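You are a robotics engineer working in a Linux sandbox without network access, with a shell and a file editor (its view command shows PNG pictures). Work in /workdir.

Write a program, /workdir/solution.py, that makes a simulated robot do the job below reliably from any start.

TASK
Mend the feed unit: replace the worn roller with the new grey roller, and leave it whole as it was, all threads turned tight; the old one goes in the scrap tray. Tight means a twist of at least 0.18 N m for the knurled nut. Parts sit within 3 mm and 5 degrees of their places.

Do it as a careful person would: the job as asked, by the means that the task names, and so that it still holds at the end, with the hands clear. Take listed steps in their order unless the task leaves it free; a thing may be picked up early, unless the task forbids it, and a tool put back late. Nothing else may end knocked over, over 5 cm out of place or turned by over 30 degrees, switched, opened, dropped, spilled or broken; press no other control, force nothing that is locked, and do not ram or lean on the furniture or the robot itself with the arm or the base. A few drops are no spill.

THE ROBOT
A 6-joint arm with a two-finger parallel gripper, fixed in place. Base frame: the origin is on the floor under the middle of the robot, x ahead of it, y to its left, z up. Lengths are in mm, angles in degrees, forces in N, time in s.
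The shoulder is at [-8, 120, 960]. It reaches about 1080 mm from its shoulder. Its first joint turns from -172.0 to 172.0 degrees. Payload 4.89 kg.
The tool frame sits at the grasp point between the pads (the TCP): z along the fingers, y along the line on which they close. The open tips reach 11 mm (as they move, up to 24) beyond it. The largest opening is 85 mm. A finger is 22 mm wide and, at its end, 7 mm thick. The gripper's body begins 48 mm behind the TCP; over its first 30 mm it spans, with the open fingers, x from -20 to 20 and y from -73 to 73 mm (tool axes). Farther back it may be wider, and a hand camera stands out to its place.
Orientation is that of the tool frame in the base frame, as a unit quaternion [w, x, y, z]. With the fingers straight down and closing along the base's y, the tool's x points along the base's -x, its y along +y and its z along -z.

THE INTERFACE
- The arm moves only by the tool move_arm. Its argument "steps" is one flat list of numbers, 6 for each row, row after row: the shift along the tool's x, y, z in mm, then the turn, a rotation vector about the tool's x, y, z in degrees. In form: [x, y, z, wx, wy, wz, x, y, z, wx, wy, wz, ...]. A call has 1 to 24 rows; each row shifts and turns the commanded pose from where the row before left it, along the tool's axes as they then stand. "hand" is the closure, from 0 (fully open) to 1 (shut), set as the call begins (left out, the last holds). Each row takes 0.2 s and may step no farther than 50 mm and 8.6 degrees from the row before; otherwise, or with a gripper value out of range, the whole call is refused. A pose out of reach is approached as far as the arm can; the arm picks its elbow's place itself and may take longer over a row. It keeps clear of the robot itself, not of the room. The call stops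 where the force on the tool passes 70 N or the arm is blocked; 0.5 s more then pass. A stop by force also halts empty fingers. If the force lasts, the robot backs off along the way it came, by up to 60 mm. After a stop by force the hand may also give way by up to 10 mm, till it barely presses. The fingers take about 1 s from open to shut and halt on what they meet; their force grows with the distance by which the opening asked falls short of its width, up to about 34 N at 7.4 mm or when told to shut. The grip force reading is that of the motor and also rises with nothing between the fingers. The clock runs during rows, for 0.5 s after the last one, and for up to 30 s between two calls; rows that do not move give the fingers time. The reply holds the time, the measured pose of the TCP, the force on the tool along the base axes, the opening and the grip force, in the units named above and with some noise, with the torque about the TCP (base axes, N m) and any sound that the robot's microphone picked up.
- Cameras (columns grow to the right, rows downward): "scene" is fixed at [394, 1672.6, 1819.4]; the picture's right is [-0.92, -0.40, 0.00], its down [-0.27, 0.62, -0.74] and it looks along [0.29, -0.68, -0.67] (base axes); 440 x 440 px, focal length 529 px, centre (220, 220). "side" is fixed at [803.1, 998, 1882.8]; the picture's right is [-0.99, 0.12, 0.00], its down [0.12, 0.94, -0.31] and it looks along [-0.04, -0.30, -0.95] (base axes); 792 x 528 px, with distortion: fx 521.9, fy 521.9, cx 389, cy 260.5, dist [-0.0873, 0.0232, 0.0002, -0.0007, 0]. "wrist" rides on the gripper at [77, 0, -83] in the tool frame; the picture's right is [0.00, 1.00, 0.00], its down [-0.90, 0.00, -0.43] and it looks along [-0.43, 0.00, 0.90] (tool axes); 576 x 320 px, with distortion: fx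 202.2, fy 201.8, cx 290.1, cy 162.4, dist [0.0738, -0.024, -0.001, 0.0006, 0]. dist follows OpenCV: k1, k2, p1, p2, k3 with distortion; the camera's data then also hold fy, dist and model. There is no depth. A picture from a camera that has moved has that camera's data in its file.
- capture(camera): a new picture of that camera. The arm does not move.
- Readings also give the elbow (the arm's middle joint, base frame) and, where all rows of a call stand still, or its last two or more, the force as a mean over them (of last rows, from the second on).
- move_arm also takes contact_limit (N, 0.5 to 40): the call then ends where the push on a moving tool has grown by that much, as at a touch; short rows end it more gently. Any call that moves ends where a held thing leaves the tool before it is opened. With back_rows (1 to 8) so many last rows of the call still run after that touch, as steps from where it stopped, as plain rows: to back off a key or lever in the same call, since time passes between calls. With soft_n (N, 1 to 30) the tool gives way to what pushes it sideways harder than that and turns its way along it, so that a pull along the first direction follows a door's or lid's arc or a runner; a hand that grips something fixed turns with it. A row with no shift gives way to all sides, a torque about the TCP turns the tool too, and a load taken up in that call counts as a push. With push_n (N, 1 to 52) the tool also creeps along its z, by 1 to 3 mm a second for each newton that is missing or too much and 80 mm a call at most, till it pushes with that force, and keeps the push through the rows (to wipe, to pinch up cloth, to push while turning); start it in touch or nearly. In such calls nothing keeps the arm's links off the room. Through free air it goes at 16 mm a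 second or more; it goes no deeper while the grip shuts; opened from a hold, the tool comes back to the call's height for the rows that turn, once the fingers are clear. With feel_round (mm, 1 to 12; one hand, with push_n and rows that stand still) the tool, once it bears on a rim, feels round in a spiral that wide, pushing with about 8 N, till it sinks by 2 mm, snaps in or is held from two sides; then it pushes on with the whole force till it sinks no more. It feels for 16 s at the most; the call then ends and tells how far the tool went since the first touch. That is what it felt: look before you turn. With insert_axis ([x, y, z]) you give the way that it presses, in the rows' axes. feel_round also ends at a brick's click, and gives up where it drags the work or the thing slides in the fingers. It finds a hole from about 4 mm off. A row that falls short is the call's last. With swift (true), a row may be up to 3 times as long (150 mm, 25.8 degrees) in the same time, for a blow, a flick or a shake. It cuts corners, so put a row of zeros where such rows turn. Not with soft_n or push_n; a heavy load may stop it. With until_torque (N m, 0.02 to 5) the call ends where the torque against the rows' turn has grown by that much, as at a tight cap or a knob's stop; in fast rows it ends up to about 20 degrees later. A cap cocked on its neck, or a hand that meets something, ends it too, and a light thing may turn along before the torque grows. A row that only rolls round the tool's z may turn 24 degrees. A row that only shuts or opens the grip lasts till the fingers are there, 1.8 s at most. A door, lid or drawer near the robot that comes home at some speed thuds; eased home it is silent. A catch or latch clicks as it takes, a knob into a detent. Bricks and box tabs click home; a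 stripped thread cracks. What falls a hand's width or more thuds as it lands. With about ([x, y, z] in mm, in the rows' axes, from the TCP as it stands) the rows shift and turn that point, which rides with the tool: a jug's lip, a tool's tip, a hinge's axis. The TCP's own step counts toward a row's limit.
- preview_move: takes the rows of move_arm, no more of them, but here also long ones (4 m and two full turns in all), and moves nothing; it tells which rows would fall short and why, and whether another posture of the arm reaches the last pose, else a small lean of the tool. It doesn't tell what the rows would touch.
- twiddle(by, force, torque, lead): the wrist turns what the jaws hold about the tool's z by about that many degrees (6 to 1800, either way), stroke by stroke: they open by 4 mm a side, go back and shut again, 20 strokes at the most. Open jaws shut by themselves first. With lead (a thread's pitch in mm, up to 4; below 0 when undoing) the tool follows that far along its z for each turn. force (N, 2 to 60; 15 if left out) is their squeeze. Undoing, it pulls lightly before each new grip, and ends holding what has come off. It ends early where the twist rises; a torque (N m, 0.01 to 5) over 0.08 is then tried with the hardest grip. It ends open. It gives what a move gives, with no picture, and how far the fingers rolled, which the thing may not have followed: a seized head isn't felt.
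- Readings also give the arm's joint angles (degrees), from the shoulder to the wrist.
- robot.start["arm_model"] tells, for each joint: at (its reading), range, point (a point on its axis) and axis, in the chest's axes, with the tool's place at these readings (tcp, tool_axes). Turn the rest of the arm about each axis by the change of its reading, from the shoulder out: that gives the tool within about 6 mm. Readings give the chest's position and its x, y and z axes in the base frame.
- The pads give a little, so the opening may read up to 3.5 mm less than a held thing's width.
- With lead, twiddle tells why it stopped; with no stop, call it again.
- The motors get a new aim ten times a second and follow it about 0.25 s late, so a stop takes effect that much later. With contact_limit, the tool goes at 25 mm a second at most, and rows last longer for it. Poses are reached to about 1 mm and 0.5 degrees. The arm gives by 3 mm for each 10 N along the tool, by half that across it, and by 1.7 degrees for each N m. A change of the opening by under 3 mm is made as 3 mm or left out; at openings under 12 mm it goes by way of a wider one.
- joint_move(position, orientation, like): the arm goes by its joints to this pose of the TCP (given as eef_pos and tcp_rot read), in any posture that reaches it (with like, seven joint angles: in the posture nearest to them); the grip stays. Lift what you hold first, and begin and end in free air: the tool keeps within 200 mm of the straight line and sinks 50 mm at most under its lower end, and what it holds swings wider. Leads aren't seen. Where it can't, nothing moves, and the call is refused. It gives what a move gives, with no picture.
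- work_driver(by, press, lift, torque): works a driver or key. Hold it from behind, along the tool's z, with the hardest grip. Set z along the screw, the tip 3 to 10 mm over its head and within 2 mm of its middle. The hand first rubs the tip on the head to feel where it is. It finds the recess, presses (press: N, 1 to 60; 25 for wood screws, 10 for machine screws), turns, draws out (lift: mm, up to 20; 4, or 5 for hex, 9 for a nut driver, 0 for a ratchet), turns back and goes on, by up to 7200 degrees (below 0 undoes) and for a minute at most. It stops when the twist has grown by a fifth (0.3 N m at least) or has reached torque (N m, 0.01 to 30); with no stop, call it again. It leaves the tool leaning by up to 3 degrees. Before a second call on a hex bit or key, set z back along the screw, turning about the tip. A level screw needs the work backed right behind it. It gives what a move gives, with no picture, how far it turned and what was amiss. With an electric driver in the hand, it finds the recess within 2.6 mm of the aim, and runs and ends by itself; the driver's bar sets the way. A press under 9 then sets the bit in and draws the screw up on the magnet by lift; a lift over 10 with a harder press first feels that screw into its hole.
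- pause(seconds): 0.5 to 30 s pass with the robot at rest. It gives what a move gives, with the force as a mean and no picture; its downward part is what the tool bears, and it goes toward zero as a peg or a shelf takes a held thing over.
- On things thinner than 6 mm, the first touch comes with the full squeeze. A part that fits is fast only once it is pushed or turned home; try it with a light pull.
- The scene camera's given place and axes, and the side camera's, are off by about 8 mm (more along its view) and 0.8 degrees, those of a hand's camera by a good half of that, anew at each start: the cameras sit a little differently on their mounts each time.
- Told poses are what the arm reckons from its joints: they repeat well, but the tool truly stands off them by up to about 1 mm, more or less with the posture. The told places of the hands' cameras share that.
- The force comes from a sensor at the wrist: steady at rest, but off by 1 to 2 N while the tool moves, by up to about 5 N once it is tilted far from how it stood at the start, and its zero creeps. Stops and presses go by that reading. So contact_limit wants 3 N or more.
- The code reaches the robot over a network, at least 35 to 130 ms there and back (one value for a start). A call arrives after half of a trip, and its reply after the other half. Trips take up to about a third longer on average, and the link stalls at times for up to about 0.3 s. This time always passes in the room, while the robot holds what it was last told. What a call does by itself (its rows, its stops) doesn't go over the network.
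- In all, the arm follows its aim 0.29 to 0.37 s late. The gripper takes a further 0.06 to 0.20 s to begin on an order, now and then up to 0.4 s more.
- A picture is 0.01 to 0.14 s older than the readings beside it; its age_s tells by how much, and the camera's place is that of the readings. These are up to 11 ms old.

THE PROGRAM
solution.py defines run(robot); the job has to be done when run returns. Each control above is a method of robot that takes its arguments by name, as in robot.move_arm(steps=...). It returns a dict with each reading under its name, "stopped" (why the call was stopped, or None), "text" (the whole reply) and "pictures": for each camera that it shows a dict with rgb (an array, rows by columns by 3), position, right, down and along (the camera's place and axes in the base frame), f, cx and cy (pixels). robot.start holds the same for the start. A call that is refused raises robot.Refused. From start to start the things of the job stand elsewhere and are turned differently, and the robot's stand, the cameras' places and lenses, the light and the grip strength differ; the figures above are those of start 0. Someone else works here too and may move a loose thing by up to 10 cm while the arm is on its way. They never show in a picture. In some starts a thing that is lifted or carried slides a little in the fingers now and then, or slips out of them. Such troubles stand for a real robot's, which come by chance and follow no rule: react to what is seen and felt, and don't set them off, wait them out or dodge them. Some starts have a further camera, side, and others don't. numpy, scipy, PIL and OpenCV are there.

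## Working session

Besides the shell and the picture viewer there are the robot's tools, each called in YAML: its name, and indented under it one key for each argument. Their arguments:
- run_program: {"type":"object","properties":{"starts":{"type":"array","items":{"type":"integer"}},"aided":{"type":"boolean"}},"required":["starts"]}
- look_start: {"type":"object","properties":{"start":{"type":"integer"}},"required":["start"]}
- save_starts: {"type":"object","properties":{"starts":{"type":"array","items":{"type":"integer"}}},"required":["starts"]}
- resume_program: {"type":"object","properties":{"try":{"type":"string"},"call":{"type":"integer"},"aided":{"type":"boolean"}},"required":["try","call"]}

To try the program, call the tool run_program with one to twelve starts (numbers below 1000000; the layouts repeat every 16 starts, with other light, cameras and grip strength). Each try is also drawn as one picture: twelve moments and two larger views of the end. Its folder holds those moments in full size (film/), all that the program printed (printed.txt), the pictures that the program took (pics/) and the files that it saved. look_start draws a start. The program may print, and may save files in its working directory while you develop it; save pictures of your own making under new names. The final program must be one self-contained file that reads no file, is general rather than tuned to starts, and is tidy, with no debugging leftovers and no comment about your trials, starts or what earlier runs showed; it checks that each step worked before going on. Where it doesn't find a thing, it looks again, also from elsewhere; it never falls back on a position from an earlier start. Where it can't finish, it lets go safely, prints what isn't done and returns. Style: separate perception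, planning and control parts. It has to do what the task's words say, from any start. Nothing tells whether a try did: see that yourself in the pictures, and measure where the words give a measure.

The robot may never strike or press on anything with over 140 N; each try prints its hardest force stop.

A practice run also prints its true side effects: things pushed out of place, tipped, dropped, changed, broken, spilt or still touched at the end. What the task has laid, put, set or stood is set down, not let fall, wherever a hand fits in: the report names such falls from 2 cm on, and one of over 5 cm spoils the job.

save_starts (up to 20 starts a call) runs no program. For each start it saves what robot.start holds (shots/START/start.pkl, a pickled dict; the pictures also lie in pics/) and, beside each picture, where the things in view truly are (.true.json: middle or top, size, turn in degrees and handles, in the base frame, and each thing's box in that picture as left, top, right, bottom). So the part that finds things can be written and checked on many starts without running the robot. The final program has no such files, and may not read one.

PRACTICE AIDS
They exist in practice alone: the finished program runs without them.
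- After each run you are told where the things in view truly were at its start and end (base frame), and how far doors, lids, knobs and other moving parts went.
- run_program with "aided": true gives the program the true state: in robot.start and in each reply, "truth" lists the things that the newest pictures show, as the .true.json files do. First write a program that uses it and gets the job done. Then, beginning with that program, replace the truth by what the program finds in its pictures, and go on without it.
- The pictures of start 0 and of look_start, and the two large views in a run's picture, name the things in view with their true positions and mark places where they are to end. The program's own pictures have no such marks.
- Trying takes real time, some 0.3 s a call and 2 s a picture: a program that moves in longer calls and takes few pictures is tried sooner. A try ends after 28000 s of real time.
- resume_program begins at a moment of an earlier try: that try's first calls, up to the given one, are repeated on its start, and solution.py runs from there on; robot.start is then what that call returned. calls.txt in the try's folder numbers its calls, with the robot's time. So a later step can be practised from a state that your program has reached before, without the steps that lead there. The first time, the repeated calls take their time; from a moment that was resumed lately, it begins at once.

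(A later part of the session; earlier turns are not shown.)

run_program:
  starts: [124,125,126,127,128,129,130,131,132,133,134,135]

```text
start 124: the program ran to its end; ended at 907 s after 542 calls; force stops 0; side effects: none; picture: runs/028_start124/film.png
truly, at the start (base frame, mm): feed unit middle [616.0, 624.0, 831.0], turned -39.0 degrees; drive gear middle [616.0, 624.0, 807.0], turned -39.0 degrees; grey roller middle [692.0, 497.0, 800.0], turned 138.0 degrees; bridge plate middle [616.0, 624.0, 869.0], turned -39.0 degrees; knurled nut middle [575.0, 657.0, 881.0], turned -39.0 degrees; knurled nut middle [656.0, 592.0, 881.0], turned -39.0 degrees; worn roller middle [616.0, 624.0, 832.0], turned -39.0 degrees; scrap top [831.0, 320.0, 784.0], turned -25.0 degrees
truly, at the end (base frame, mm): feed unit middle [616.0, 624.0, 831.0], turned -39.0 degrees; drive gear middle [616.0, 624.0, 807.0], turned -39.0 degrees; grey roller middle [616.0, 624.0, 832.0], turned -90.0 degrees; bridge plate middle [616.0, 624.0, 869.0], turned -39.0 degrees; knurled nut middle [576.0, 657.0, 881.0], turned -122.0 degrees; knurled nut middle [656.0, 591.0, 881.0], turned 88.0 degrees; worn roller middle [830.0, 320.0, 804.0], turned -134.0 degrees; scrap top [831.0, 320.0, 784.0], turned -25.0 degrees; scrap tray middle [831.0, 320.0, 794.0], turned -25.0 degrees; speed dial middle [993.0, 464.0, 834.0], turned to -45.0 degrees (shut -45.0, open 45.0); skiver switch middle [958.0, 501.0, 831.0], turned to 9.0 degrees (shut 9.0, open -9.0); bench brush middle [1090.0, 280.0, 798.0], turned -45.0 degrees; chestnut leather offcut middle [884.0, 601.0, 781.0], turned -95.0 degrees; burnishing wheel middle [1158.0, 440.0, 875.0], turned to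 0.0 degrees (shut 0.0, open 360.0); burnisher switch middle [1163.0, 314.0, 817.0], turned to 9.0 degrees (shut 9.0, open -9.0); hand wheel middle [1039.0, 658.0, 846.0], turned to 0.0 degrees (shut 0.0, open 360.0)
truly, parts that move: foot lift lever turns from 0 (shut) to 60 (open) degrees: -0 at the start, -0 to -0 on the way, -0 at the end; brown leather turns from 0 (shut) to 80 (open) degrees: 0.6 at the start, 0.6 to 0.6 on the way, 0.6 at the end; thickness dial turns from -60 (shut) to 120 (open) degrees: 0 at the start, 0 to 0 on the way, 0 at the end; small knurled knob turns from -180 (shut) to 180 (open) degrees: 0 at the start, 0 to 0 on the way, 0 at the end; presser foot slides from 0 (shut) to 8 (open) mm: 0.4 at the start, 0.4 to 0.4 on the way, 0.4 at the end; brown leather turns from 0 (shut) to 80 (open) degrees: -0.5 at the start, -0.5 to -0.5 on the way, -0.5 at the end; brown leather turns from 0 (shut) to 80 (open) degrees: 0.6 at the start, -0 to 0.6 on the way, 0.6 at the end; wide knurled knob turns from -180 (shut) to 180 (open) degrees: 0 at the start, 0 to 0 on the way, 0 at the end
Trying again: it slipped out of the fingers
Trying again: it slipped out of the fingers
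Done: the grey roller is in, both nuts are tight and the worn roller is in the tray.
sim 906 real 1372 cpu 54 calls 542

start 125: the program ran to its end; ended at 830 s after 496 calls; force stops 0; side effects: none; picture: runs/028_start125/film.png
truly, at the start (base frame, mm): feed unit middle [633.0, 651.0, 831.0], turned -2.0 degrees; drive gear middle [633.0, 651.0, 807.0], turned -2.0 degrees; grey roller middle [704.0, 507.0, 800.0], turned 158.0 degrees; brass bush middle [633.0, 651.0, 858.0], turned -2.0 degrees; bridge plate middle [633.0, 651.0, 869.0], turned -2.0 degrees; knurled nut middle [581.0, 653.0, 881.0], turned -2.0 degrees; knurled nut middle [685.0, 649.0, 881.0], turned -2.0 degrees; worn roller middle [633.0, 651.0, 832.0], turned -2.0 degrees; scrap top [758.0, 357.0, 784.0], turned -70.0 degrees; scrap tray middle [758.0, 357.0, 794.0], turned -70.0 degrees
truly, at the end (base frame, mm): feed unit middle [631.0, 651.0, 831.0], turned -1.0 degrees; drive gear middle [631.0, 651.0, 807.0], turned -1.0 degrees; grey roller middle [631.0, 651.0, 832.0], turned -27.0 degrees; bridge plate middle [631.0, 651.0, 869.0], turned -1.0 degrees; knurled nut middle [579.0, 652.0, 881.0], turned 155.0 degrees; knurled nut middle [683.0, 650.0, 881.0], turned -97.0 degrees; worn roller middle [757.0, 357.0, 804.0], turned -1.0 degrees; scrap top [758.0, 357.0, 784.0], turned -70.0 degrees; scrap tray middle [758.0, 357.0, 794.0], turned -70.0 degrees; skiver switch middle [887.0, 501.0, 831.0], turned to 9.0 degrees (shut 9.0, open -9.0); speed dial middle [922.0, 464.0, 834.0], turned to -45.0 degrees (shut -45.0, open 45.0); chestnut leather offcut middle [813.0, 601.0, 781.0], turned -95.0 degrees; bench brush middle [1020.0, 280.0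, 798.0], turned -45.0 degrees; burnishing wheel middle [1087.0, 440.0, 875.0], turned to 0.0 degrees (shut 0.0, open 360.0); burnisher switch middle [1092.0, 314.0, 817.0], turned to 9.0 degrees (shut 9.0, open -9.0); hand wheel middle [969.0, 658.0, 846.0], turned to 0.0 degrees (shut 0.0, open 360.0)
truly, parts that move: foot lift lever turns from 0 (shut) to 60 (open) degrees: -0 at the start, -0 to -0 on the way, -0 at the end; brown leather turns from 0 (shut) to 80 (open) degrees: 0.6 at the start, -0 to 0.6 on the way, 0.6 at the end; thickness dial turns from -60 (shut) to 120 (open) degrees: 0 at the start, 0 to 0 on the way, 0 at the end; presser foot slides from 0 (shut) to 8 (open) mm: 0.4 at the start, 0.4 to 0.4 on the way, 0.4 at the end; small knurled knob turns from -180 (shut) to 180 (open) degrees: 0 at the start, 0 to 0 on the way, 0 at the end; wide knurled knob turns from -180 (shut) to 180 (open) degrees: 0 at the start, 0 to 0 on the way, 0 at the end; spindle feed knob turns from -180 (shut) to 180 (open) degrees: 0 at the start, 0 to 0 on the way, 0 at the end; brown leather turns from 0 (shut) to 80 (open) degrees: 0.6 at the start, 0.6 to 0.6 on the way, 0.6 at the end
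Done: the grey roller is in, both nuts are tight and the worn roller is in the tray.
sim 830 real 1302 cpu 40 calls 496

start 126: the program ran to its end; ended at 803 s after 472 calls; force stops 0; side effects: none; picture: runs/028_start126/film.png
truly, at the start (base frame, mm): feed unit middle [648.0, 502.0, 831.0], turned -57.0 degrees; drive gear middle [648.0, 502.0, 807.0], turned -57.0 degrees; grey roller middle [737.0, 564.0, 800.0], turned 153.0 degrees; brass bush middle [648.0, 502.0, 858.0], turned -57.0 degrees; bridge plate middle [648.0, 502.0, 869.0], turned -57.0 degrees; knurled nut middle [619.0, 545.0, 881.0], turned -57.0 degrees; knurled nut middle [676.0, 458.0, 881.0], turned -57.0 degrees; worn roller middle [648.0, 502.0, 832.0], turned -57.0 degrees; scrap top [810.0, 430.0, 784.0], turned -39.0 degrees; feed unit leaflet middle [331.0, 873.0, 913.0], turned -40.0 degrees
truly, at the end (base frame, mm): feed unit middle [648.0, 502.0, 831.0], turned -57.0 degrees; drive gear middle [648.0, 502.0, 807.0], turned -57.0 degrees; grey roller middle [648.0, 502.0, 832.0], turned 146.0 degrees; brass bush middle [648.0, 502.0, 858.0], turned -43.0 degrees; bridge plate middle [648.0, 502.0, 869.0], turned -57.0 degrees; knurled nut middle [619.0, 546.0, 881.0], turned 130.0 degrees; knurled nut middle [676.0, 458.0, 881.0], turned 79.0 degrees; worn roller middle [810.0, 430.0, 804.0], turned -117.0 degrees; scrap top [810.0, 430.0, 784.0], turned -39.0 degrees; scrap tray middle [810.0, 430.0, 794.0], turned -39.0 degrees; skiver switch middle [958.0, 572.0, 831.0], turned to 9.0 degrees (shut 9.0, open -9.0); speed dial middle [993.0, 535.0, 834.0], turned to -45.0 degrees (shut -45.0, open 45.0); chestnut leather offcut middle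 [884.0, 672.0, 781.0], turned -95.0 degrees; bench brush middle [1090.0, 350.0, 798.0], turned -45.0 degrees; burnishing wheel middle [1158.0, 511.0, 875.0], turned to 0.0 degrees (shut 0.0, open 360.0); burnisher switch middle [1163.0, 385.0, 817.0], turned to 9.0 degrees (shut 9.0, open -9.0)
truly, parts that move: skiver switch turns from 9 (shut) to -9 (open) degrees: 9 at the start, 9 to 9 on the way, 9 at the end; speed dial turns from -45 (shut) to 45 (open) degrees: -45 at the start, -45 to -45 on the way, -45 at the end; spindle feed knob turns from -180 (shut) to 180 (open) degrees: 0 at the start, 0 to 0 on the way, 0 at the end; wide knurled knob turns from -180 (shut) to 180 (open) degrees: 0 at the start, 0 to 0 on the way, 0 at the end; small knurled knob turns from -180 (shut) to 180 (open) degrees: 0 at the start, 0 to 0 on the way, 0 at the end; brown leather turns from 0 (shut) to 80 (open) degrees: -0 at the start, -0 to 0.6 on the way, 0.6 at the end; brown leather turns from 0 (shut) to 80 (open) degrees: -0 at the start, -0 to -0 on the way, -0 at the end; brown leather turns from 0 (shut) to 80 (open) degrees: -0 at the start, -0 to -0 on the way, -0 at the end
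Done: the grey roller is in, both nuts are tight and the worn roller is in the tray.
sim 802 real 1276 cpu 42 calls 472

start 127: the program ran to its end; ended at 789 s after 463 calls; force stops 0; side effects: none; picture: runs/028_start127/film.png
truly, at the start (base frame, mm): feed unit middle [635.0, 507.0, 831.0], turned -63.0 degrees; drive gear middle [635.0, 507.0, 807.0], turned -63.0 degrees; grey roller middle [725.0, 405.0, 800.0], turned 130.0 degrees; brass bush middle [635.0, 507.0, 858.0], turned -63.0 degrees; bridge plate middle [635.0, 507.0, 869.0], turned -63.0 degrees; knurled nut middle [611.0, 553.0, 881.0], turned -63.0 degrees; knurled nut middle [659.0, 461.0, 881.0], turned -63.0 degrees; worn roller middle [635.0, 507.0, 832.0], turned -63.0 degrees; scrap top [772.0, 271.0, 784.0], turned -58.0 degrees; feed unit leaflet middle [286.0, 726.0, 913.0], turned -43.0 degrees; brown leather middle [450.0, 772.0, 784.0], turned to -0.0 degrees (shut 0.0, open 80.0)
truly, at the end (base frame, mm): feed unit middle [635.0, 507.0, 831.0], turned -63.0 degrees; drive gear middle [635.0, 507.0, 807.0], turned -63.0 degrees; grey roller middle [635.0, 507.0, 832.0], turned 137.0 degrees; bridge plate middle [635.0, 507.0, 869.0], turned -63.0 degrees; knurled nut middle [611.0, 553.0, 881.0], turned 161.0 degrees; knurled nut middle [658.0, 461.0, 881.0], turned 62.0 degrees; worn roller middle [770.0, 270.0, 804.0], turned -153.0 degrees; scrap top [772.0, 271.0, 784.0], turned -58.0 degrees; scrap tray middle [772.0, 271.0, 794.0], turned -58.0 degrees; skiver switch middle [923.0, 395.0, 831.0], turned to 9.0 degrees (shut 9.0, open -9.0); speed dial middle [957.0, 358.0, 834.0], turned to -45.0 degrees (shut -45.0, open 45.0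); chestnut leather offcut middle [848.0, 495.0, 781.0], turned -95.0 degrees; bench brush middle [1055.0, 174.0, 798.0], turned -45.0 degrees; burnishing wheel middle [1123.0, 334.0, 875.0], turned to 0.0 degrees (shut 0.0, open 360.0); spindle feed knob middle [822.0, 603.0, 808.0], turned to 0.0 degrees (shut -180.0, open 180.0); hand wheel middle [1004.0, 552.0, 846.0], turned to 0.0 degrees (shut 0.0, open 360.0)
truly, parts that move: brown leather turns from 0 (shut) to 80 (open) degrees: -0 at the start, -0 to 0.6 on the way, 0.6 at the end; foot lift lever turns from 0 (shut) to 60 (open) degrees: -0 at the start, -0 to -0 on the way, -0 at the end; thickness dial turns from -60 (shut) to 120 (open) degrees: 0 at the start, 0 to 0 on the way, 0 at the end; brown leather turns from 0 (shut) to 80 (open) degrees: 0.6 at the start, 0.6 to 0.6 on the way, 0.6 at the end; presser foot slides from 0 (shut) to 8 (open) mm: 0.4 at the start, 0.4 to 0.4 on the way, 0.4 at the end; small knurled knob turns from -180 (shut) to 180 (open) degrees: 0 at the start, 0 to 0 on the way, 0 at the end; brown leather turns from 0 (shut) to 80 (open) degrees: -0.5 at the start, -0.5 to -0.5 on the way, -0.5 at the end; wide knurled knob turns from -180 (shut) to 180 (open) degrees: 0 at the start, 0 to 0 on the way, 0 at the end
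Done: the grey roller is in, both nuts are tight and the worn roller is in the tray.
sim 789 real 1247 cpu 39 calls 463

start 128: the program ran to its end; ended at 881 s after 494 calls; force stops 0; side effects: none; picture: runs/028_start128/film.png
truly, at the start (base frame, mm): feed unit middle [581.0, 523.0, 831.0], turned -49.0 degrees; drive gear middle [581.0, 523.0, 807.0], turned -49.0 degrees; grey roller middle [726.0, 470.0, 800.0], turned 150.0 degrees; brass bush middle [581.0, 523.0, 858.0], turned -49.0 degrees; bridge plate middle [581.0, 523.0, 869.0], turned -49.0 degrees; knurled nut middle [547.0, 563.0, 881.0], turned -49.0 degrees; knurled nut middle [615.0, 484.0, 881.0], turned -49.0 degrees; worn roller middle [581.0, 523.0, 832.0], turned -49.0 degrees; scrap top [837.0, 369.0, 784.0], turned -60.0 degrees
truly, at the end (base frame, mm): feed unit middle [583.0, 520.0, 831.0], turned -52.0 degrees; drive gear middle [583.0, 520.0, 807.0], turned -52.0 degrees; grey roller middle [583.0, 520.0, 832.0], turned -173.0 degrees; brass bush middle [583.0, 520.0, 858.0], turned -37.0 degrees; bridge plate middle [583.0, 520.0, 869.0], turned -53.0 degrees; knurled nut middle [551.0, 561.0, 881.0], turned 147.0 degrees; knurled nut middle [615.0, 479.0, 881.0], turned 84.0 degrees; worn roller middle [838.0, 368.0, 804.0], turned -146.0 degrees; scrap top [837.0, 369.0, 784.0], turned -60.0 degrees; scrap tray middle [837.0, 369.0, 794.0], turned -60.0 degrees; skiver switch middle [958.0, 501.0, 831.0], turned to 9.0 degrees (shut 9.0, open -9.0); speed dial middle [993.0, 464.0, 834.0], turned to -45.0 degrees (shut -45.0, open 45.0); chestnut leather offcut middle [884.0, 601.0, 781.0], turned -95.0 degrees; bench brush middle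 [1090.0, 280.0, 798.0], turned -45.0 degrees; burnishing wheel middle [1158.0, 440.0, 875.0], turned to 0.0 degrees (shut 0.0, open 360.0); burnisher switch middle [1163.0, 314.0, 817.0], turned to 9.0 degrees (shut 9.0, open -9.0)
truly, parts that move: foot lift lever turns from 0 (shut) to 60 (open) degrees: -0 at the start, -0 to -0 on the way, -0 at the end; brown leather turns from 0 (shut) to 80 (open) degrees: 0.6 at the start, 0.6 to 0.6 on the way, 0.6 at the end; thickness dial turns from -60 (shut) to 120 (open) degrees: 0 at the start, 0 to 0 on the way, 0 at the end; presser foot slides from 0 (shut) to 8 (open) mm: 0.4 at the start, 0.4 to 0.4 on the way, 0.4 at the end; small knurled knob turns from -180 (shut) to 180 (open) degrees: 0 at the start, 0 to 0 on the way, 0 at the end; skiver switch turns from 9 (shut) to -9 (open) degrees: 9 at the start, 9 to 9 on the way, 9 at the end; spindle feed knob turns from -180 (shut) to 180 (open) degrees: 0 at the start, 0 to 0 on the way, 0 at the end; wide knurled knob turns from -180 (shut) to 180 (open) degrees: 0 at the start, 0 to 0 on the way, 0 at the end
Done: the grey roller is in, both nuts are tight and the worn roller is in the tray.
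sim 881 real 1379 cpu 46 calls 494

start 129: the program ran to its end; ended at 841 s after 489 calls; force stops 0; side effects: none; picture: runs/028_start129/film.png
truly, at the start (base frame, mm): feed unit middle [486.0, 500.0, 831.0], turned -12.0 degrees; drive gear middle [486.0, 500.0, 807.0], turned -12.0 degrees; grey roller middle [606.0, 444.0, 800.0], turned 124.0 degrees; bridge plate middle [486.0, 500.0, 869.0], turned -12.0 degrees; knurled nut middle [435.0, 511.0, 881.0], turned -12.0 degrees; knurled nut middle [537.0, 489.0, 881.0], turned -12.0 degrees; worn roller middle [486.0, 500.0, 832.0], turned -12.0 degrees; scrap top [720.0, 290.0, 784.0], turned -35.0 degrees
truly, at the end (base frame, mm): feed unit middle [486.0, 501.0, 831.0], turned -11.0 degrees; drive gear middle [486.0, 501.0, 807.0], turned -11.0 degrees; grey roller middle [485.0, 501.0, 832.0], turned 163.0 degrees; brass bush middle [486.0, 501.0, 858.0], turned -8.0 degrees; bridge plate middle [485.0, 501.0, 869.0], turned -11.0 degrees; knurled nut middle [435.0, 511.0, 881.0], turned 152.0 degrees; knurled nut middle [537.0, 491.0, 881.0], turned -120.0 degrees; worn roller middle [722.0, 288.0, 804.0], turned -122.0 degrees; scrap top [720.0, 290.0, 784.0], turned -35.0 degrees; scrap tray middle [720.0, 290.0, 794.0], turned -35.0 degrees; speed dial middle [887.0, 429.0, 834.0], turned to -45.0 degrees (shut -45.0, open 45.0); skiver switch middle [852.0, 466.0, 831.0], turned to 9.0 degrees (shut 9.0, open -9.0); bench brush middle [984.0, 244.0, 798.0], turned -45.0 degrees; chestnut leather offcut middle [778.0, 566.0, 781.0], turned -95.0 degrees; burnishing wheel middle [1052.0, 405.0, 875.0], turned to 0.0 degrees (shut 0.0, open 360.0); burnisher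 switch middle [1057.0, 279.0, 817.0], turned to 9.0 degrees (shut 9.0, open -9.0)
truly, parts that move: foot lift lever turns from 0 (shut) to 60 (open) degrees: -0 at the start, -0 to -0 on the way, -0 at the end; brown leather turns from 0 (shut) to 80 (open) degrees: 0.6 at the start, -0 to 0.6 on the way, 0.6 at the end; brown leather turns from 0 (shut) to 80 (open) degrees: 0.6 at the start, 0.6 to 0.6 on the way, 0.6 at the end; thickness dial turns from -60 (shut) to 120 (open) degrees: 0 at the start, 0 to 0 on the way, 0 at the end; presser foot slides from 0 (shut) to 8 (open) mm: 0.4 at the start, 0.4 to 0.4 on the way, 0.4 at the end; small knurled knob turns from -180 (shut) to 180 (open) degrees: 0 at the start, 0 to 0 on the way, 0 at the end; brown leather turns from 0 (shut) to 80 (open) degrees: -0.5 at the start, -0.5 to -0.5 on the way, -0.5 at the end; skiver switch turns from 9 (shut) to -9 (open) degrees: 9 at the start, 9 to 9 on the way, 9 at the end
Trying again: the bridge plate is not where it was
Done: the grey roller is in, both nuts are tight and the worn roller is in the tray.
sim 841 real 1338 cpu 41 calls 489

start 130: the program ran to its end; ended at 807 s after 478 calls; force stops 0; side effects: none; picture: runs/028_start130/film.png
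truly, at the start (base frame, mm): feed unit middle [606.0, 581.0, 831.0], turned -48.0 degrees; drive gear middle [606.0, 581.0, 807.0], turned -48.0 degrees; grey roller middle [727.0, 600.0, 800.0], turned 108.0 degrees; brass bush middle [606.0, 581.0, 858.0], turned -48.0 degrees; bridge plate middle [606.0, 581.0, 869.0], turned -48.0 degrees; knurled nut middle [571.0, 620.0, 881.0], turned -48.0 degrees; knurled nut middle [640.0, 542.0, 881.0], turned -48.0 degrees; worn roller middle [606.0, 581.0, 832.0], turned -48.0 degrees; scrap top [833.0, 364.0, 784.0], turned -15.0 degrees
truly, at the end (base frame, mm): feed unit middle [605.0, 581.0, 831.0], turned -49.0 degrees; drive gear middle [605.0, 581.0, 807.0], turned -49.0 degrees; grey roller middle [605.0, 580.0, 832.0], turned 130.0 degrees; bridge plate middle [606.0, 580.0, 869.0], turned -49.0 degrees; knurled nut middle [571.0, 620.0, 881.0], turned 99.0 degrees; knurled nut middle [640.0, 542.0, 881.0], turned -48.0 degrees; worn roller middle [835.0, 364.0, 804.0], turned -72.0 degrees; scrap top [833.0, 364.0, 784.0], turned -15.0 degrees; scrap tray middle [833.0, 364.0, 794.0], turned -15.0 degrees; speed dial middle [993.0, 535.0, 834.0], turned to -45.0 degrees (shut -45.0, open 45.0); skiver switch middle [958.0, 572.0, 831.0], turned to 9.0 degrees (shut 9.0, open -9.0); bench brush middle [1090.0, 351.0, 798.0], turned -45.0 degrees; burnisher switch middle [1163.0, 386.0, 817.0], turned to 9.0 degrees (shut 9.0, open -9.0); chestnut leather offcut middle [884.0, 672.0, 781.0], turned -95.0 degrees; burnishing wheel middle [1158.0, 511.0, 875.0], turned to 0.0 degrees (shut 0.0, open 360.0); hand wheel middle [1039.0, 729.0, 846.0], turned to 0.0 degrees (shut 0.0, open 360.0)
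truly, parts that move: foot lift lever turns from 0 (shut) to 60 (open) degrees: -0 at the start, -0 to -0 on the way, -0 at the end; skiver switch turns from 9 (shut) to -9 (open) degrees: 9 at the start, 9 to 9 on the way, 9 at the end; spindle feed knob turns from -180 (shut) to 180 (open) degrees: 0 at the start, 0 to 0 on the way, 0 at the end; wide knurled knob turns from -180 (shut) to 180 (open) degrees: 0 at the start, 0 to 0 on the way, 0 at the end; small knurled knob turns from -180 (shut) to 180 (open) degrees: 0 at the start, 0 to 0 on the way, 0 at the end; speed dial turns from -45 (shut) to 45 (open) degrees: -45 at the start, -45 to -45 on the way, -45 at the end; hand wheel turns from 0 (shut) to 360 (open) degrees: 0 at the start, 0 to 0 on the way, 0 at the end; brown leather turns from 0 (shut) to 80 (open) degrees: 0.6 at the start, 0.6 to 0.6 on the way, 0.6 at the end
Done: the grey roller is in, both nuts are tight and the worn roller is in the tray.
sim 807 real 1288 cpu 39 calls 478

start 131: the program ran to its end; ended at 715 s after 326 calls; force stops 0; side effects: fu bush on the floor; picture: runs/028_start131/film.png
truly, at the start (base frame, mm): feed unit middle [573.0, 499.0, 831.0], turned -77.0 degrees; drive gear middle [573.0, 499.0, 807.0], turned -77.0 degrees; grey roller middle [686.0, 390.0, 800.0], turned 124.0 degrees; bridge plate middle [573.0, 499.0, 869.0], turned -77.0 degrees; knurled nut middle [561.0, 549.0, 881.0], turned -77.0 degrees; knurled nut middle [585.0, 448.0, 881.0], turned -77.0 degrees; worn roller middle [573.0, 499.0, 832.0], turned -77.0 degrees; scrap top [742.0, 254.0, 784.0], turned -81.0 degrees; feed unit leaflet middle [255.0, 733.0, 913.0], turned -49.0 degrees
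truly, at the end (base frame, mm): feed unit middle [573.0, 499.0, 831.0], turned -77.0 degrees; drive gear middle [573.0, 499.0, 807.0], turned -77.0 degrees; grey roller middle [686.0, 390.0, 800.0], turned 124.0 degrees; bridge plate middle [573.0, 642.0, 784.0], turned -15.0 degrees; knurled nut middle [466.0, 510.0, 787.0], turned 143.0 degrees; knurled nut middle [681.0, 510.0, 787.0], turned 104.0 degrees; worn roller middle [573.0, 499.0, 832.0], turned -77.0 degrees; scrap top [742.0, 254.0, 784.0], turned -81.0 degrees; brown leather middle [713.0, 742.0, 879.0], turned to 0.6 degrees (shut 0.0, open 80.0); foot lift lever middle [753.0, 764.0, 1037.0], turned to -0.0 degrees (shut 0.0, open 60.0); tan leather pocket middle [733.0, 762.0, 892.0], turned -45.0 degrees; roller tilt knob middle [661.0, 765.0, 829.0], turned to 0.0 degrees (shut -180.0, open 180.0); small knurled knob middle [718.0, 725.0, 839.0], turned to 0.0 degrees (shut -180.0, open 180.0); brown leather middle [752.0, 781.0, 904.0], turned to -0.5 degrees (shut 0.0, open 80.0); tan leather offcut middle [640.0, 683.0, 781.0], turned -15.0 degrees; roller height knob middle [664.0, 767.0, 801.0], turned to 0.0 degrees (shut -180.0, open 180.0)
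truly, parts that move: foot lift lever turns from 0 (shut) to 60 (open) degrees: -0 at the start, -0 to -0 on the way, -0 at the end; brown leather turns from 0 (shut) to 80 (open) degrees: 0.6 at the start, 0.6 to 0.6 on the way, 0.6 at the end; thickness dial turns from -60 (shut) to 120 (open) degrees: 0 at the start, 0 to 0 on the way, 0 at the end; presser foot slides from 0 (shut) to 8 (open) mm: 0.4 at the start, 0.4 to 0.4 on the way, 0.4 at the end; small knurled knob turns from -180 (shut) to 180 (open) degrees: 0 at the start, 0 to 0 on the way, 0 at the end; brown leather turns from 0 (shut) to 80 (open) degrees: -0.5 at the start, -0.5 to -0.5 on the way, -0.5 at the end; brown leather turns from 0 (shut) to 80 (open) degrees: 0.6 at the start, 0.6 to 0.6 on the way, 0.6 at the end; wide knurled knob turns from -180 (shut) to 180 (open) degrees: 0 at the start, 0 to 0 on the way, 0 at the end
Trying again: it slipped out of the fingers
Trying again: the hand didn't get to its place
Stopped, since the brass bush was not found. Not done: the worn roller is not in the tray; a grey roller is not fitted; a brass bush is not fitted; a bridge plate is not fitted; a knurled nut is not fitted.
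sim 715 real 880 cpu 69 calls 326

start 132: the program ran to its end; ended at 901 s after 553 calls; force stops 0; side effects: none; picture: runs/028_start132/film.png
truly, at the start (base frame, mm): feed unit middle [593.0, 500.0, 831.0], turned -31.0 degrees; drive gear middle [593.0, 500.0, 807.0], turned -31.0 degrees; grey roller middle [656.0, 396.0, 800.0], turned 123.0 degrees; brass bush middle [593.0, 500.0, 858.0], turned -31.0 degrees; bridge plate middle [593.0, 500.0, 869.0], turned -31.0 degrees; knurled nut middle [548.0, 527.0, 881.0], turned -31.0 degrees; knurled nut middle [637.0, 473.0, 881.0], turned -31.0 degrees; worn roller middle [593.0, 500.0, 832.0], turned -31.0 degrees; scrap top [775.0, 231.0, 784.0], turned -26.0 degrees; feed unit leaflet middle [339.0, 680.0, 913.0], turned -46.0 degrees; scrap tray middle [775.0, 231.0, 794.0], turned -26.0 degrees
truly, at the end (base frame, mm): feed unit middle [595.0, 499.0, 831.0], turned -29.0 degrees; drive gear middle [595.0, 498.0, 807.0], turned -29.0 degrees; grey roller middle [595.0, 499.0, 832.0], turned 76.0 degrees; brass bush middle [594.0, 499.0, 858.0], turned -44.0 degrees; bridge plate middle [594.0, 498.0, 869.0], turned -29.0 degrees; knurled nut middle [549.0, 524.0, 881.0], turned -177.0 degrees; knurled nut middle [640.0, 473.0, 881.0], turned -104.0 degrees; worn roller middle [776.0, 230.0, 804.0], turned -119.0 degrees; scrap top [775.0, 231.0, 784.0], turned -26.0 degrees; scrap tray middle [775.0, 231.0, 794.0], turned -26.0 degrees; speed dial middle [957.0, 358.0, 834.0], turned to -45.0 degrees (shut -45.0, open 45.0); skiver switch middle [923.0, 395.0, 831.0], turned to 9.0 degrees (shut 9.0, open -9.0); chestnut leather offcut middle [848.0, 495.0,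 781.0], turned -95.0 degrees; bench brush middle [1055.0, 174.0, 798.0], turned -45.0 degrees; burnishing wheel middle [1123.0, 334.0, 875.0], turned to 0.0 degrees (shut 0.0, open 360.0); burnisher switch middle [1128.0, 208.0, 817.0], turned to 9.0 degrees (shut 9.0, open -9.0)
truly, parts that move: foot lift lever turns from 0 (shut) to 60 (open) degrees: -0 at the start, -0 to -0 on the way, -0 at the end; brown leather turns from 0 (shut) to 80 (open) degrees: 0.6 at the start, 0.6 to 0.6 on the way, 0.6 at the end; thickness dial turns from -60 (shut) to 120 (open) degrees: 0 at the start, 0 to 0 on the way, 0 at the end; presser foot slides from 0 (shut) to 8 (open) mm: 0.4 at the start, 0.4 to 0.4 on the way, 0.4 at the end; small knurled knob turns from -180 (shut) to 180 (open) degrees: 0 at the start, 0 to 0 on the way, 0 at the end; brown leather turns from 0 (shut) to 80 (open) degrees: -0.5 at the start, -0.5 to -0.5 on the way, -0.5 at the end; brown leather turns from 0 (shut) to 80 (open) degrees: 0.6 at the start, 0.6 to 0.6 on the way, 0.6 at the end; wide knurled knob turns from -180 (shut) to 180 (open) degrees: 0 at the start, 0 to 0 on the way, 0 at the end
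Done: the grey roller is in, both nuts are tight and the worn roller is in the tray.
sim 901 real 1394 cpu 53 calls 553

start 133: the program ran to its end; ended at 875 s after 509 calls; force stops 0; side effects: none; picture: runs/028_start133/film.png
truly, at the start (base frame, mm): feed unit middle [633.0, 657.0, 831.0], turned 20.0 degrees; drive gear middle [633.0, 657.0, 807.0], turned 20.0 degrees; grey roller middle [674.0, 548.0, 800.0], turned 126.0 degrees; bridge plate middle [633.0, 657.0, 869.0], turned 20.0 degrees; knurled nut middle [584.0, 639.0, 881.0], turned 20.0 degrees; knurled nut middle [681.0, 675.0, 881.0], turned 20.0 degrees; worn roller middle [633.0, 657.0, 832.0], turned 20.0 degrees; scrap top [774.0, 342.0, 784.0], turned -54.0 degrees; feed unit leaflet middle [242.0, 819.0, 913.0], turned -43.0 degrees; brown leather middle [415.0, 878.0, 784.0], turned to -0.0 degrees (shut 0.0, open 80.0)
truly, at the end (base frame, mm): feed unit middle [630.0, 658.0, 831.0], turned 22.0 degrees; drive gear middle [629.0, 658.0, 807.0], turned 22.0 degrees; grey roller middle [630.0, 658.0, 832.0], turned 156.0 degrees; bridge plate middle [629.0, 658.0, 869.0], turned 22.0 degrees; knurled nut middle [581.0, 638.0, 881.0], turned 94.0 degrees; knurled nut middle [678.0, 678.0, 881.0], turned 162.0 degrees; worn roller middle [773.0, 342.0, 804.0], turned 0.0 degrees; scrap top [775.0, 342.0, 784.0], turned -54.0 degrees; scrap tray middle [775.0, 342.0, 794.0], turned -54.0 degrees; speed dial middle [922.0, 464.0, 834.0], turned to -45.0 degrees (shut -45.0, open 45.0); skiver switch middle [887.0, 501.0, 831.0], turned to 9.0 degrees (shut 9.0, open -9.0); chestnut leather offcut middle [813.0, 601.0, 781.0], turned -95.0 degrees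; bench brush middle [1020.0, 280.0, 798.0], turned -45.0 degrees; burnishing wheel middle [1087.0, 440.0, 875.0], turned to 0.0 degrees (shut 0.0, open 360.0); burnisher switch middle [1092.0, 314.0, 817.0], turned to 9.0 degrees (shut 9.0, open -9.0); hand wheel middle [969.0, 658.0, 846.0], turned to 0.0 degrees (shut 0.0, open 360.0)
truly, parts that move: brown leather turns from 0 (shut) to 80 (open) degrees: -0 at the start, -0 to 0.6 on the way, 0.6 at the end; foot lift lever turns from 0 (shut) to 60 (open) degrees: -0 at the start, -0 to -0 on the way, -0 at the end; thickness dial turns from -60 (shut) to 120 (open) degrees: 0 at the start, 0 to 0 on the way, 0 at the end; small knurled knob turns from -180 (shut) to 180 (open) degrees: 0 at the start, 0 to 0 on the way, 0 at the end; presser foot slides from 0 (shut) to 8 (open) mm: 0.4 at the start, 0.4 to 0.4 on the way, 0.4 at the end; wide knurled knob turns from -180 (shut) to 180 (open) degrees: 0 at the start, 0 to 0 on the way, 0 at the end; spindle feed knob turns from -180 (shut) to 180 (open) degrees: 0 at the start, 0 to 0 on the way, 0 at the end; brown leather turns from 0 (shut) to 80 (open) degrees: 0.6 at the start, 0.6 to 0.6 on the way, 0.6 at the end
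Trying again: the bridge plate is not where it was
Done: the grey roller is in, both nuts are tight and the worn roller is in the tray.
sim 875 real 1386 cpu 44 calls 509

start 134: the program ran to its end; ended at 845 s after 489 calls; force stops 0; side effects: none; picture: runs/028_start134/film.png
truly, at the start (base frame, mm): feed unit middle [640.0, 659.0, 831.0], turned -61.0 degrees; drive gear middle [640.0, 659.0, 807.0], turned -61.0 degrees; grey roller middle [640.0, 479.0, 800.0], turned 127.0 degrees; bridge plate middle [640.0, 659.0, 869.0], turned -61.0 degrees; knurled nut middle [615.0, 705.0, 881.0], turned -61.0 degrees; knurled nut middle [665.0, 614.0, 881.0], turned -61.0 degrees; worn roller middle [640.0, 659.0, 832.0], turned -61.0 degrees; scrap top [801.0, 312.0, 784.0], turned -57.0 degrees; scrap tray middle [801.0, 312.0, 794.0], turned -57.0 degrees
truly, at the end (base frame, mm): feed unit middle [638.0, 658.0, 831.0], turned -63.0 degrees; drive gear middle [638.0, 658.0, 807.0], turned -63.0 degrees; grey roller middle [638.0, 658.0, 832.0], turned 155.0 degrees; bridge plate middle [638.0, 658.0, 869.0], turned -62.0 degrees; knurled nut middle [614.0, 704.0, 881.0], turned -121.0 degrees; knurled nut middle [662.0, 612.0, 881.0], turned 87.0 degrees; worn roller middle [802.0, 311.0, 804.0], turned -121.0 degrees; scrap top [801.0, 312.0, 784.0], turned -57.0 degrees; scrap tray middle [801.0, 312.0, 794.0], turned -57.0 degrees; speed dial middle [922.0, 464.0, 834.0], turned to -45.0 degrees (shut -45.0, open 45.0); skiver switch middle [887.0, 501.0, 831.0], turned to 9.0 degrees (shut 9.0, open -9.0); bench brush middle [1020.0, 280.0, 798.0], turned -45.0 degrees; burnishing wheel middle [1087.0, 441.0, 875.0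], turned to 0.0 degrees (shut 0.0, open 360.0); burnisher switch middle [1092.0, 315.0, 817.0], turned to 9.0 degrees (shut 9.0, open -9.0); chestnut leather offcut middle [813.0, 601.0, 781.0], turned -95.0 degrees; hand wheel middle [968.0, 658.0, 846.0], turned to 0.0 degrees (shut 0.0, open 360.0)
truly, parts that move: foot lift lever turns from 0 (shut) to 60 (open) degrees: -0 at the start, -0 to -0 on the way, -0 at the end; brown leather turns from 0 (shut) to 80 (open) degrees: 0.6 at the start, -0 to 0.6 on the way, 0.6 at the end; thickness dial turns from -60 (shut) to 120 (open) degrees: 0 at the start, 0 to 0 on the way, 0 at the end; presser foot slides from 0 (shut) to 8 (open) mm: 0.4 at the start, 0.4 to 0.4 on the way, 0.4 at the end; small knurled knob turns from -180 (shut) to 180 (open) degrees: 0 at the start, 0 to 0 on the way, 0 at the end; spindle feed knob turns from -180 (shut) to 180 (open) degrees: 0 at the start, 0 to 0 on the way, 0 at the end; wide knurled knob turns from -180 (shut) to 180 (open) degrees: 0 at the start, 0 to 0 on the way, 0 at the end; skiver switch turns from 9 (shut) to -9 (open) degrees: 9 at the start, 9 to 9 on the way, 9 at the end
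Done: the grey roller is in, both nuts are tight and the worn roller is in the tray.
sim 845 real 1317 cpu 41 calls 489

start 135: the program ran to its end; ended at 1024 s after 563 calls; force stops 0; side effects: none; picture: runs/028_start135/film.png
truly, at the start (base frame, mm): feed unit middle [838.0, -195.0, 831.0], turned -54.0 degrees; drive gear middle [838.0, -195.0, 807.0], turned -54.0 degrees; grey roller middle [698.0, -326.0, 800.0], turned 80.0 degrees; bridge plate middle [838.0, -195.0, 869.0], turned -54.0 degrees; knurled nut middle [807.0, -153.0, 881.0], turned -54.0 degrees; knurled nut middle [868.0, -237.0, 881.0], turned -54.0 degrees; worn roller middle [838.0, -195.0, 832.0], turned -54.0 degrees; scrap top [668.0, -477.0, 784.0], turned -72.0 degrees; feed unit leaflet middle [679.0, 116.0, 913.0], turned -90.0 degrees; brown leather middle [814.0, 128.0, 784.0], turned to -0.0 degrees (shut 0.0, open 80.0); tan leather pocket middle [845.0, 130.0, 784.0], turned -86.0 degrees; brown leather middle [875.0, 132.0, 784.0], turned to -0.0 degrees (shut 0.0, open 80.0)
truly, at the end (base frame, mm): feed unit middle [836.0, -199.0, 831.0], turned -55.0 degrees; drive gear middle [836.0, -199.0, 807.0], turned -55.0 degrees; grey roller middle [836.0, -199.0, 832.0], turned -6.0 degrees; brass bush middle [836.0, -199.0, 858.0], turned -35.0 degrees; bridge plate middle [836.0, -199.0, 869.0], turned -55.0 degrees; knurled nut middle [806.0, -157.0, 881.0], turned 125.0 degrees; knurled nut middle [866.0, -242.0, 881.0], turned -117.0 degrees; worn roller middle [667.0, -477.0, 804.0], turned -154.0 degrees; scrap top [668.0, -477.0, 784.0], turned -72.0 degrees; scrap tray middle [668.0, -477.0, 794.0], turned -72.0 degrees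; skiver switch middle [882.0, -473.0, 831.0], turned to 9.0 degrees (shut 9.0, open -9.0); speed dial middle [880.0, -524.0, 834.0], turned to -45.0 degrees (shut -45.0, open 45.0); chestnut leather offcut middle [900.0, -350.0, 781.0], turned -140.0 degrees; bench brush middle [819.0, -723.0, 798.0], turned -90.0 degrees; burnishing wheel middle [980.0, -658.0, 875.0], turned to 0.0 degrees (shut 0.0, open 360.0); burnisher switch middle [895.0, -750.0, 817.0], turned to 9.0 degrees (shut 9.0, open -9.0)
truly, parts that move: brown leather turns from 0 (shut) to 80 (open) degrees: -0 at the start, -0 to -0 on the way, -0 at the end; brown leather turns from 0 (shut) to 80 (open) degrees: -0 at the start, -0 to -0 on the way, -0 at the end; foot lift lever turns from 0 (shut) to 60 (open) degrees: -0 at the start, -0 to -0 on the way, -0 at the end; brown leather turns from 0 (shut) to 80 (open) degrees: 0.6 at the start, 0.6 to 0.6 on the way, 0.6 at the end; thickness dial turns from -60 (shut) to 120 (open) degrees: 0 at the start, 0 to 0 on the way, 0 at the end; brown leather turns from 0 (shut) to 80 (open) degrees: 0.6 at the start, 0.6 to 0.6 on the way, 0.6 at the end; presser foot slides from 0 (shut) to 8 (open) mm: 0.4 at the start, 0.4 to 0.4 on the way, 0.4 at the end; brown leather turns from 0 (shut) to 80 (open) degrees: -0.5 at the start, -0.5 to -0.5 on the way, -0.5 at the end
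Trying again: it slipped out of the fingers
Done: the grey roller is in, both nuts are tight and the worn roller is in the tray.
sim 1023 real 1576 cpu 97 calls 563
```

```bash
cd /workdir; ls runs | tail -20; grep -nE '^ *[0-9]+ +[0-9.]+ +(!|> )' runs/028_start131/log.txt | head -150
```

```text
026_start117
026_start118
026_start119
026_start120
026_start121
026_start122
026_start123
027_start117
028_start124
028_start125
028_start126
028_start127
028_start128
028_start129
028_start130
028_start131
028_start132
028_start133
028_start134
028_start135
1:   0    0.0  > survey 
2:   0    0.0   > find_unit 
5:   2    3.2    > stereo_views 
10:  10    8.5   > stereo_views 
15:  18   21.6   > stereo_views 
21:  26   29.2   > tall_things 
22:  26   29.2    > stereo_views 
27:  34   44.9   > tall_things 
28:  34   44.9    > stereo_views 
33:  42   53.4   > look_around 
34:  42   53.4    > travel 
36:  44   60.7    > travel 
38:  46   62.9    > travel 
40:  48   65.3    > travel 
43:  50   67.8   > touch_unit 
44:  50   67.8    > travel 
55:  59   82.2  > take_off knurled nut-1
56:  59   82.2   > make_room 
57:  59   82.2   > unscrew knurled nut-1
58:  59   82.2    > reach_for_nut knurled nut-1
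60:  60   92.7     > hover_over 
61:  60   92.7      > travel 
64:  62   95.7     > descend 
121: 118  200.7    > comes_off 
125: 121  204.1   > park 
126: 121  204.1    > set_down 
127: 121  204.1     > travel 
130: 123  209.9     > let_go 
134: 126  212.5  > take_off knurled nut1
135: 126  212.5   > make_room 
136: 126  212.5   > unscrew knurled nut1
137: 126  212.5    > reach_for_nut knurled nut1
139: 127  214.2     > hover_over 
140: 127  214.2      > travel 
143: 129  216.6     > descend 
199: 184  320.7    > comes_off 
203: 187  324.0   > park 
204: 187  324.0    > set_down 
205: 187  324.0     > travel 
208: 189  330.4     > let_go 
212: 192  333.2  > take_off bridge plate
213: 192  333.2   > make_room 
214: 192  333.2   > lift_off bridge plate
215: 192  333.2    > reach_for bridge plate
216: 192  333.2     > hover_over 
219: 193  334.9      > travel 
222: 195  337.0     > descend 
227: 199  341.6    > lift 
229: 200  344.0   > park 
230: 200  344.0    > set_down 
231: 200  344.0     > travel 
234: 202  350.4     > let_go 
238: 205  353.3  > take_off brass bush
239: 205  353.3   > make_room 
240: 205  353.3   > lift_off brass bush
241: 205  353.3    > reach_for brass bush
242: 205  353.3     > hover_over 
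245: 206  355.0      > travel 
248: 208  357.4     > descend 
252: 211  361.4    > lift 
254: 212  364.4   > park 
255: 212  364.4    > set_down 
256: 212  364.4     > travel 
258: 213  366.8      ! travel Mishap('it slipped out of the fingers')
259: 213  366.8     ! set_down Mishap('it slipped out of the fingers')
260: 213  366.8    ! park Mishap('it slipped out of the fingers')
261: 213  366.8   ! take_off Mishap('it slipped out of the fingers')
262: 213  366.8  > recover 
265: 215  370.9  > search brass bush
266: 215  370.9   > look_around 
267: 215  370.9    > travel 
270: 218  374.7    > travel 
272: 220  377.7    > travel 
277: 222  380.7   > follow_up brass bush
278: 222  380.7   > look_around 
279: 222  380.7    > travel 
281: 224  383.8    > travel 
283: 226  386.8    > travel 
288: 228  389.7   > follow_up brass bush
289: 228  389.7   > look_around 
290: 228  389.7    > travel 
292: 230  394.7    > travel 
294: 232  397.7    > travel 
299: 234  400.7   > follow_up brass bush
300: 234  400.7   > look_around 
301: 234  400.7    > travel 
303: 236  405.7    > travel 
305: 238  408.5    > travel 
310: 240  411.4   > follow_up brass bush
311: 240  411.4   > look_around 
312: 240  411.4    > travel 
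314: 242  416.6    > travel 
316: 244  419.4    > travel 
321: 246  422.2   > follow_up brass bush
322: 246  422.2   > look_around 
323: 246  422.2    > travel 
325: 248  428.6    > travel 
327: 250  431.4    > travel 
332: 252  434.3   > follow_up brass bush
333: 252  434.3    > look_around 
334: 252  434.3     > travel 
337: 255  446.8     > travel 
339: 257  449.1     > travel 
342: 259  452.7    > look_around 
343: 259  452.7     > travel 
345: 261  457.6     > travel 
347: 263  460.4     > travel 
350: 265  463.3   > follow_up brass bush
351: 265  463.3    > look_around 
352: 265  463.3     > travel 
354: 267  467.8     > travel 
356: 268  471.2      ! travel Mishap("the hand didn't get to its place")
357: 268  471.2     ! look_around Mishap("the hand didn't get to its place")
358: 268  471.2    ! follow_up Mishap("the hand didn't get to its place")
359: 268  471.2   ! search Mishap("the hand didn't get to its place")
360: 268  471.2  > recover 
362: 269  473.8  > search brass bush
363: 269  473.8   > look_around 
364: 269  473.8    > travel 
366: 271  500.8    > travel 
368: 273  503.6    > travel 
373: 275  506.4   > follow_up brass bush
374: 275  506.4   > look_around 
375: 275  506.4    > travel 
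377: 277  515.1    > travel 
379: 279  518.0    > travel 
384: 281  520.8   > follow_up brass bush
385: 281  520.8   > look_around 
386: 281  520.8    > travel 
388: 283  537.2    > travel 
390: 285  542.2    > travel 
395: 287  547.1   > follow_up brass bush
396: 287  547.1   > look_around 
397: 287  547.1    > travel 
399: 289  559.2    > travel 
401: 291  562.0    > travel 
406: 293  564.9   > follow_up brass bush
407: 293  564.9   > look_around 
408: 293  564.9    > travel 
410: 295  578.3    > travel 
412: 297  581.1    > travel 
417: 299  584.0   > follow_up brass bush
418: 299  584.0   > look_around 
419: 299  584.0    > travel 
421: 301  602.5    > travel 
423: 303  605.5    > travel 
428: 305  608.4   > follow_up brass bush
429: 305  608.4    > look_around 
430: 305  608.4     > travel 
433: 308  654.0     > travel 
```

```bash
cd /workdir; cat runs/028_start131/printed.txt; ls runs/028_start131 runs/028_start131/film
```

```text
Trying again: it slipped out of the fingers
Trying again: the hand didn't get to its place
Stopped, since the brass bush was not found. Not done: the worn roller is not in the tray; a grey roller is not fitted; a brass bush is not fitted; a bridge plate is not fitted; a knurled nut is not fitted.
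sim 715 real 880 cpu 69 calls 326
runs/028_start131:
calls.txt
dev.pkl
film
film.png
log.txt
pics
printed.txt
solution.py

runs/028_start131/film:
00_0s.png
01_41s.png
02_73s.png
03_104s.png
04_136s.png
05_170s.png
06_212s.png
07_263s.png
08_328s.png
09_409s.png
10_537s.png
11_715s.png
```

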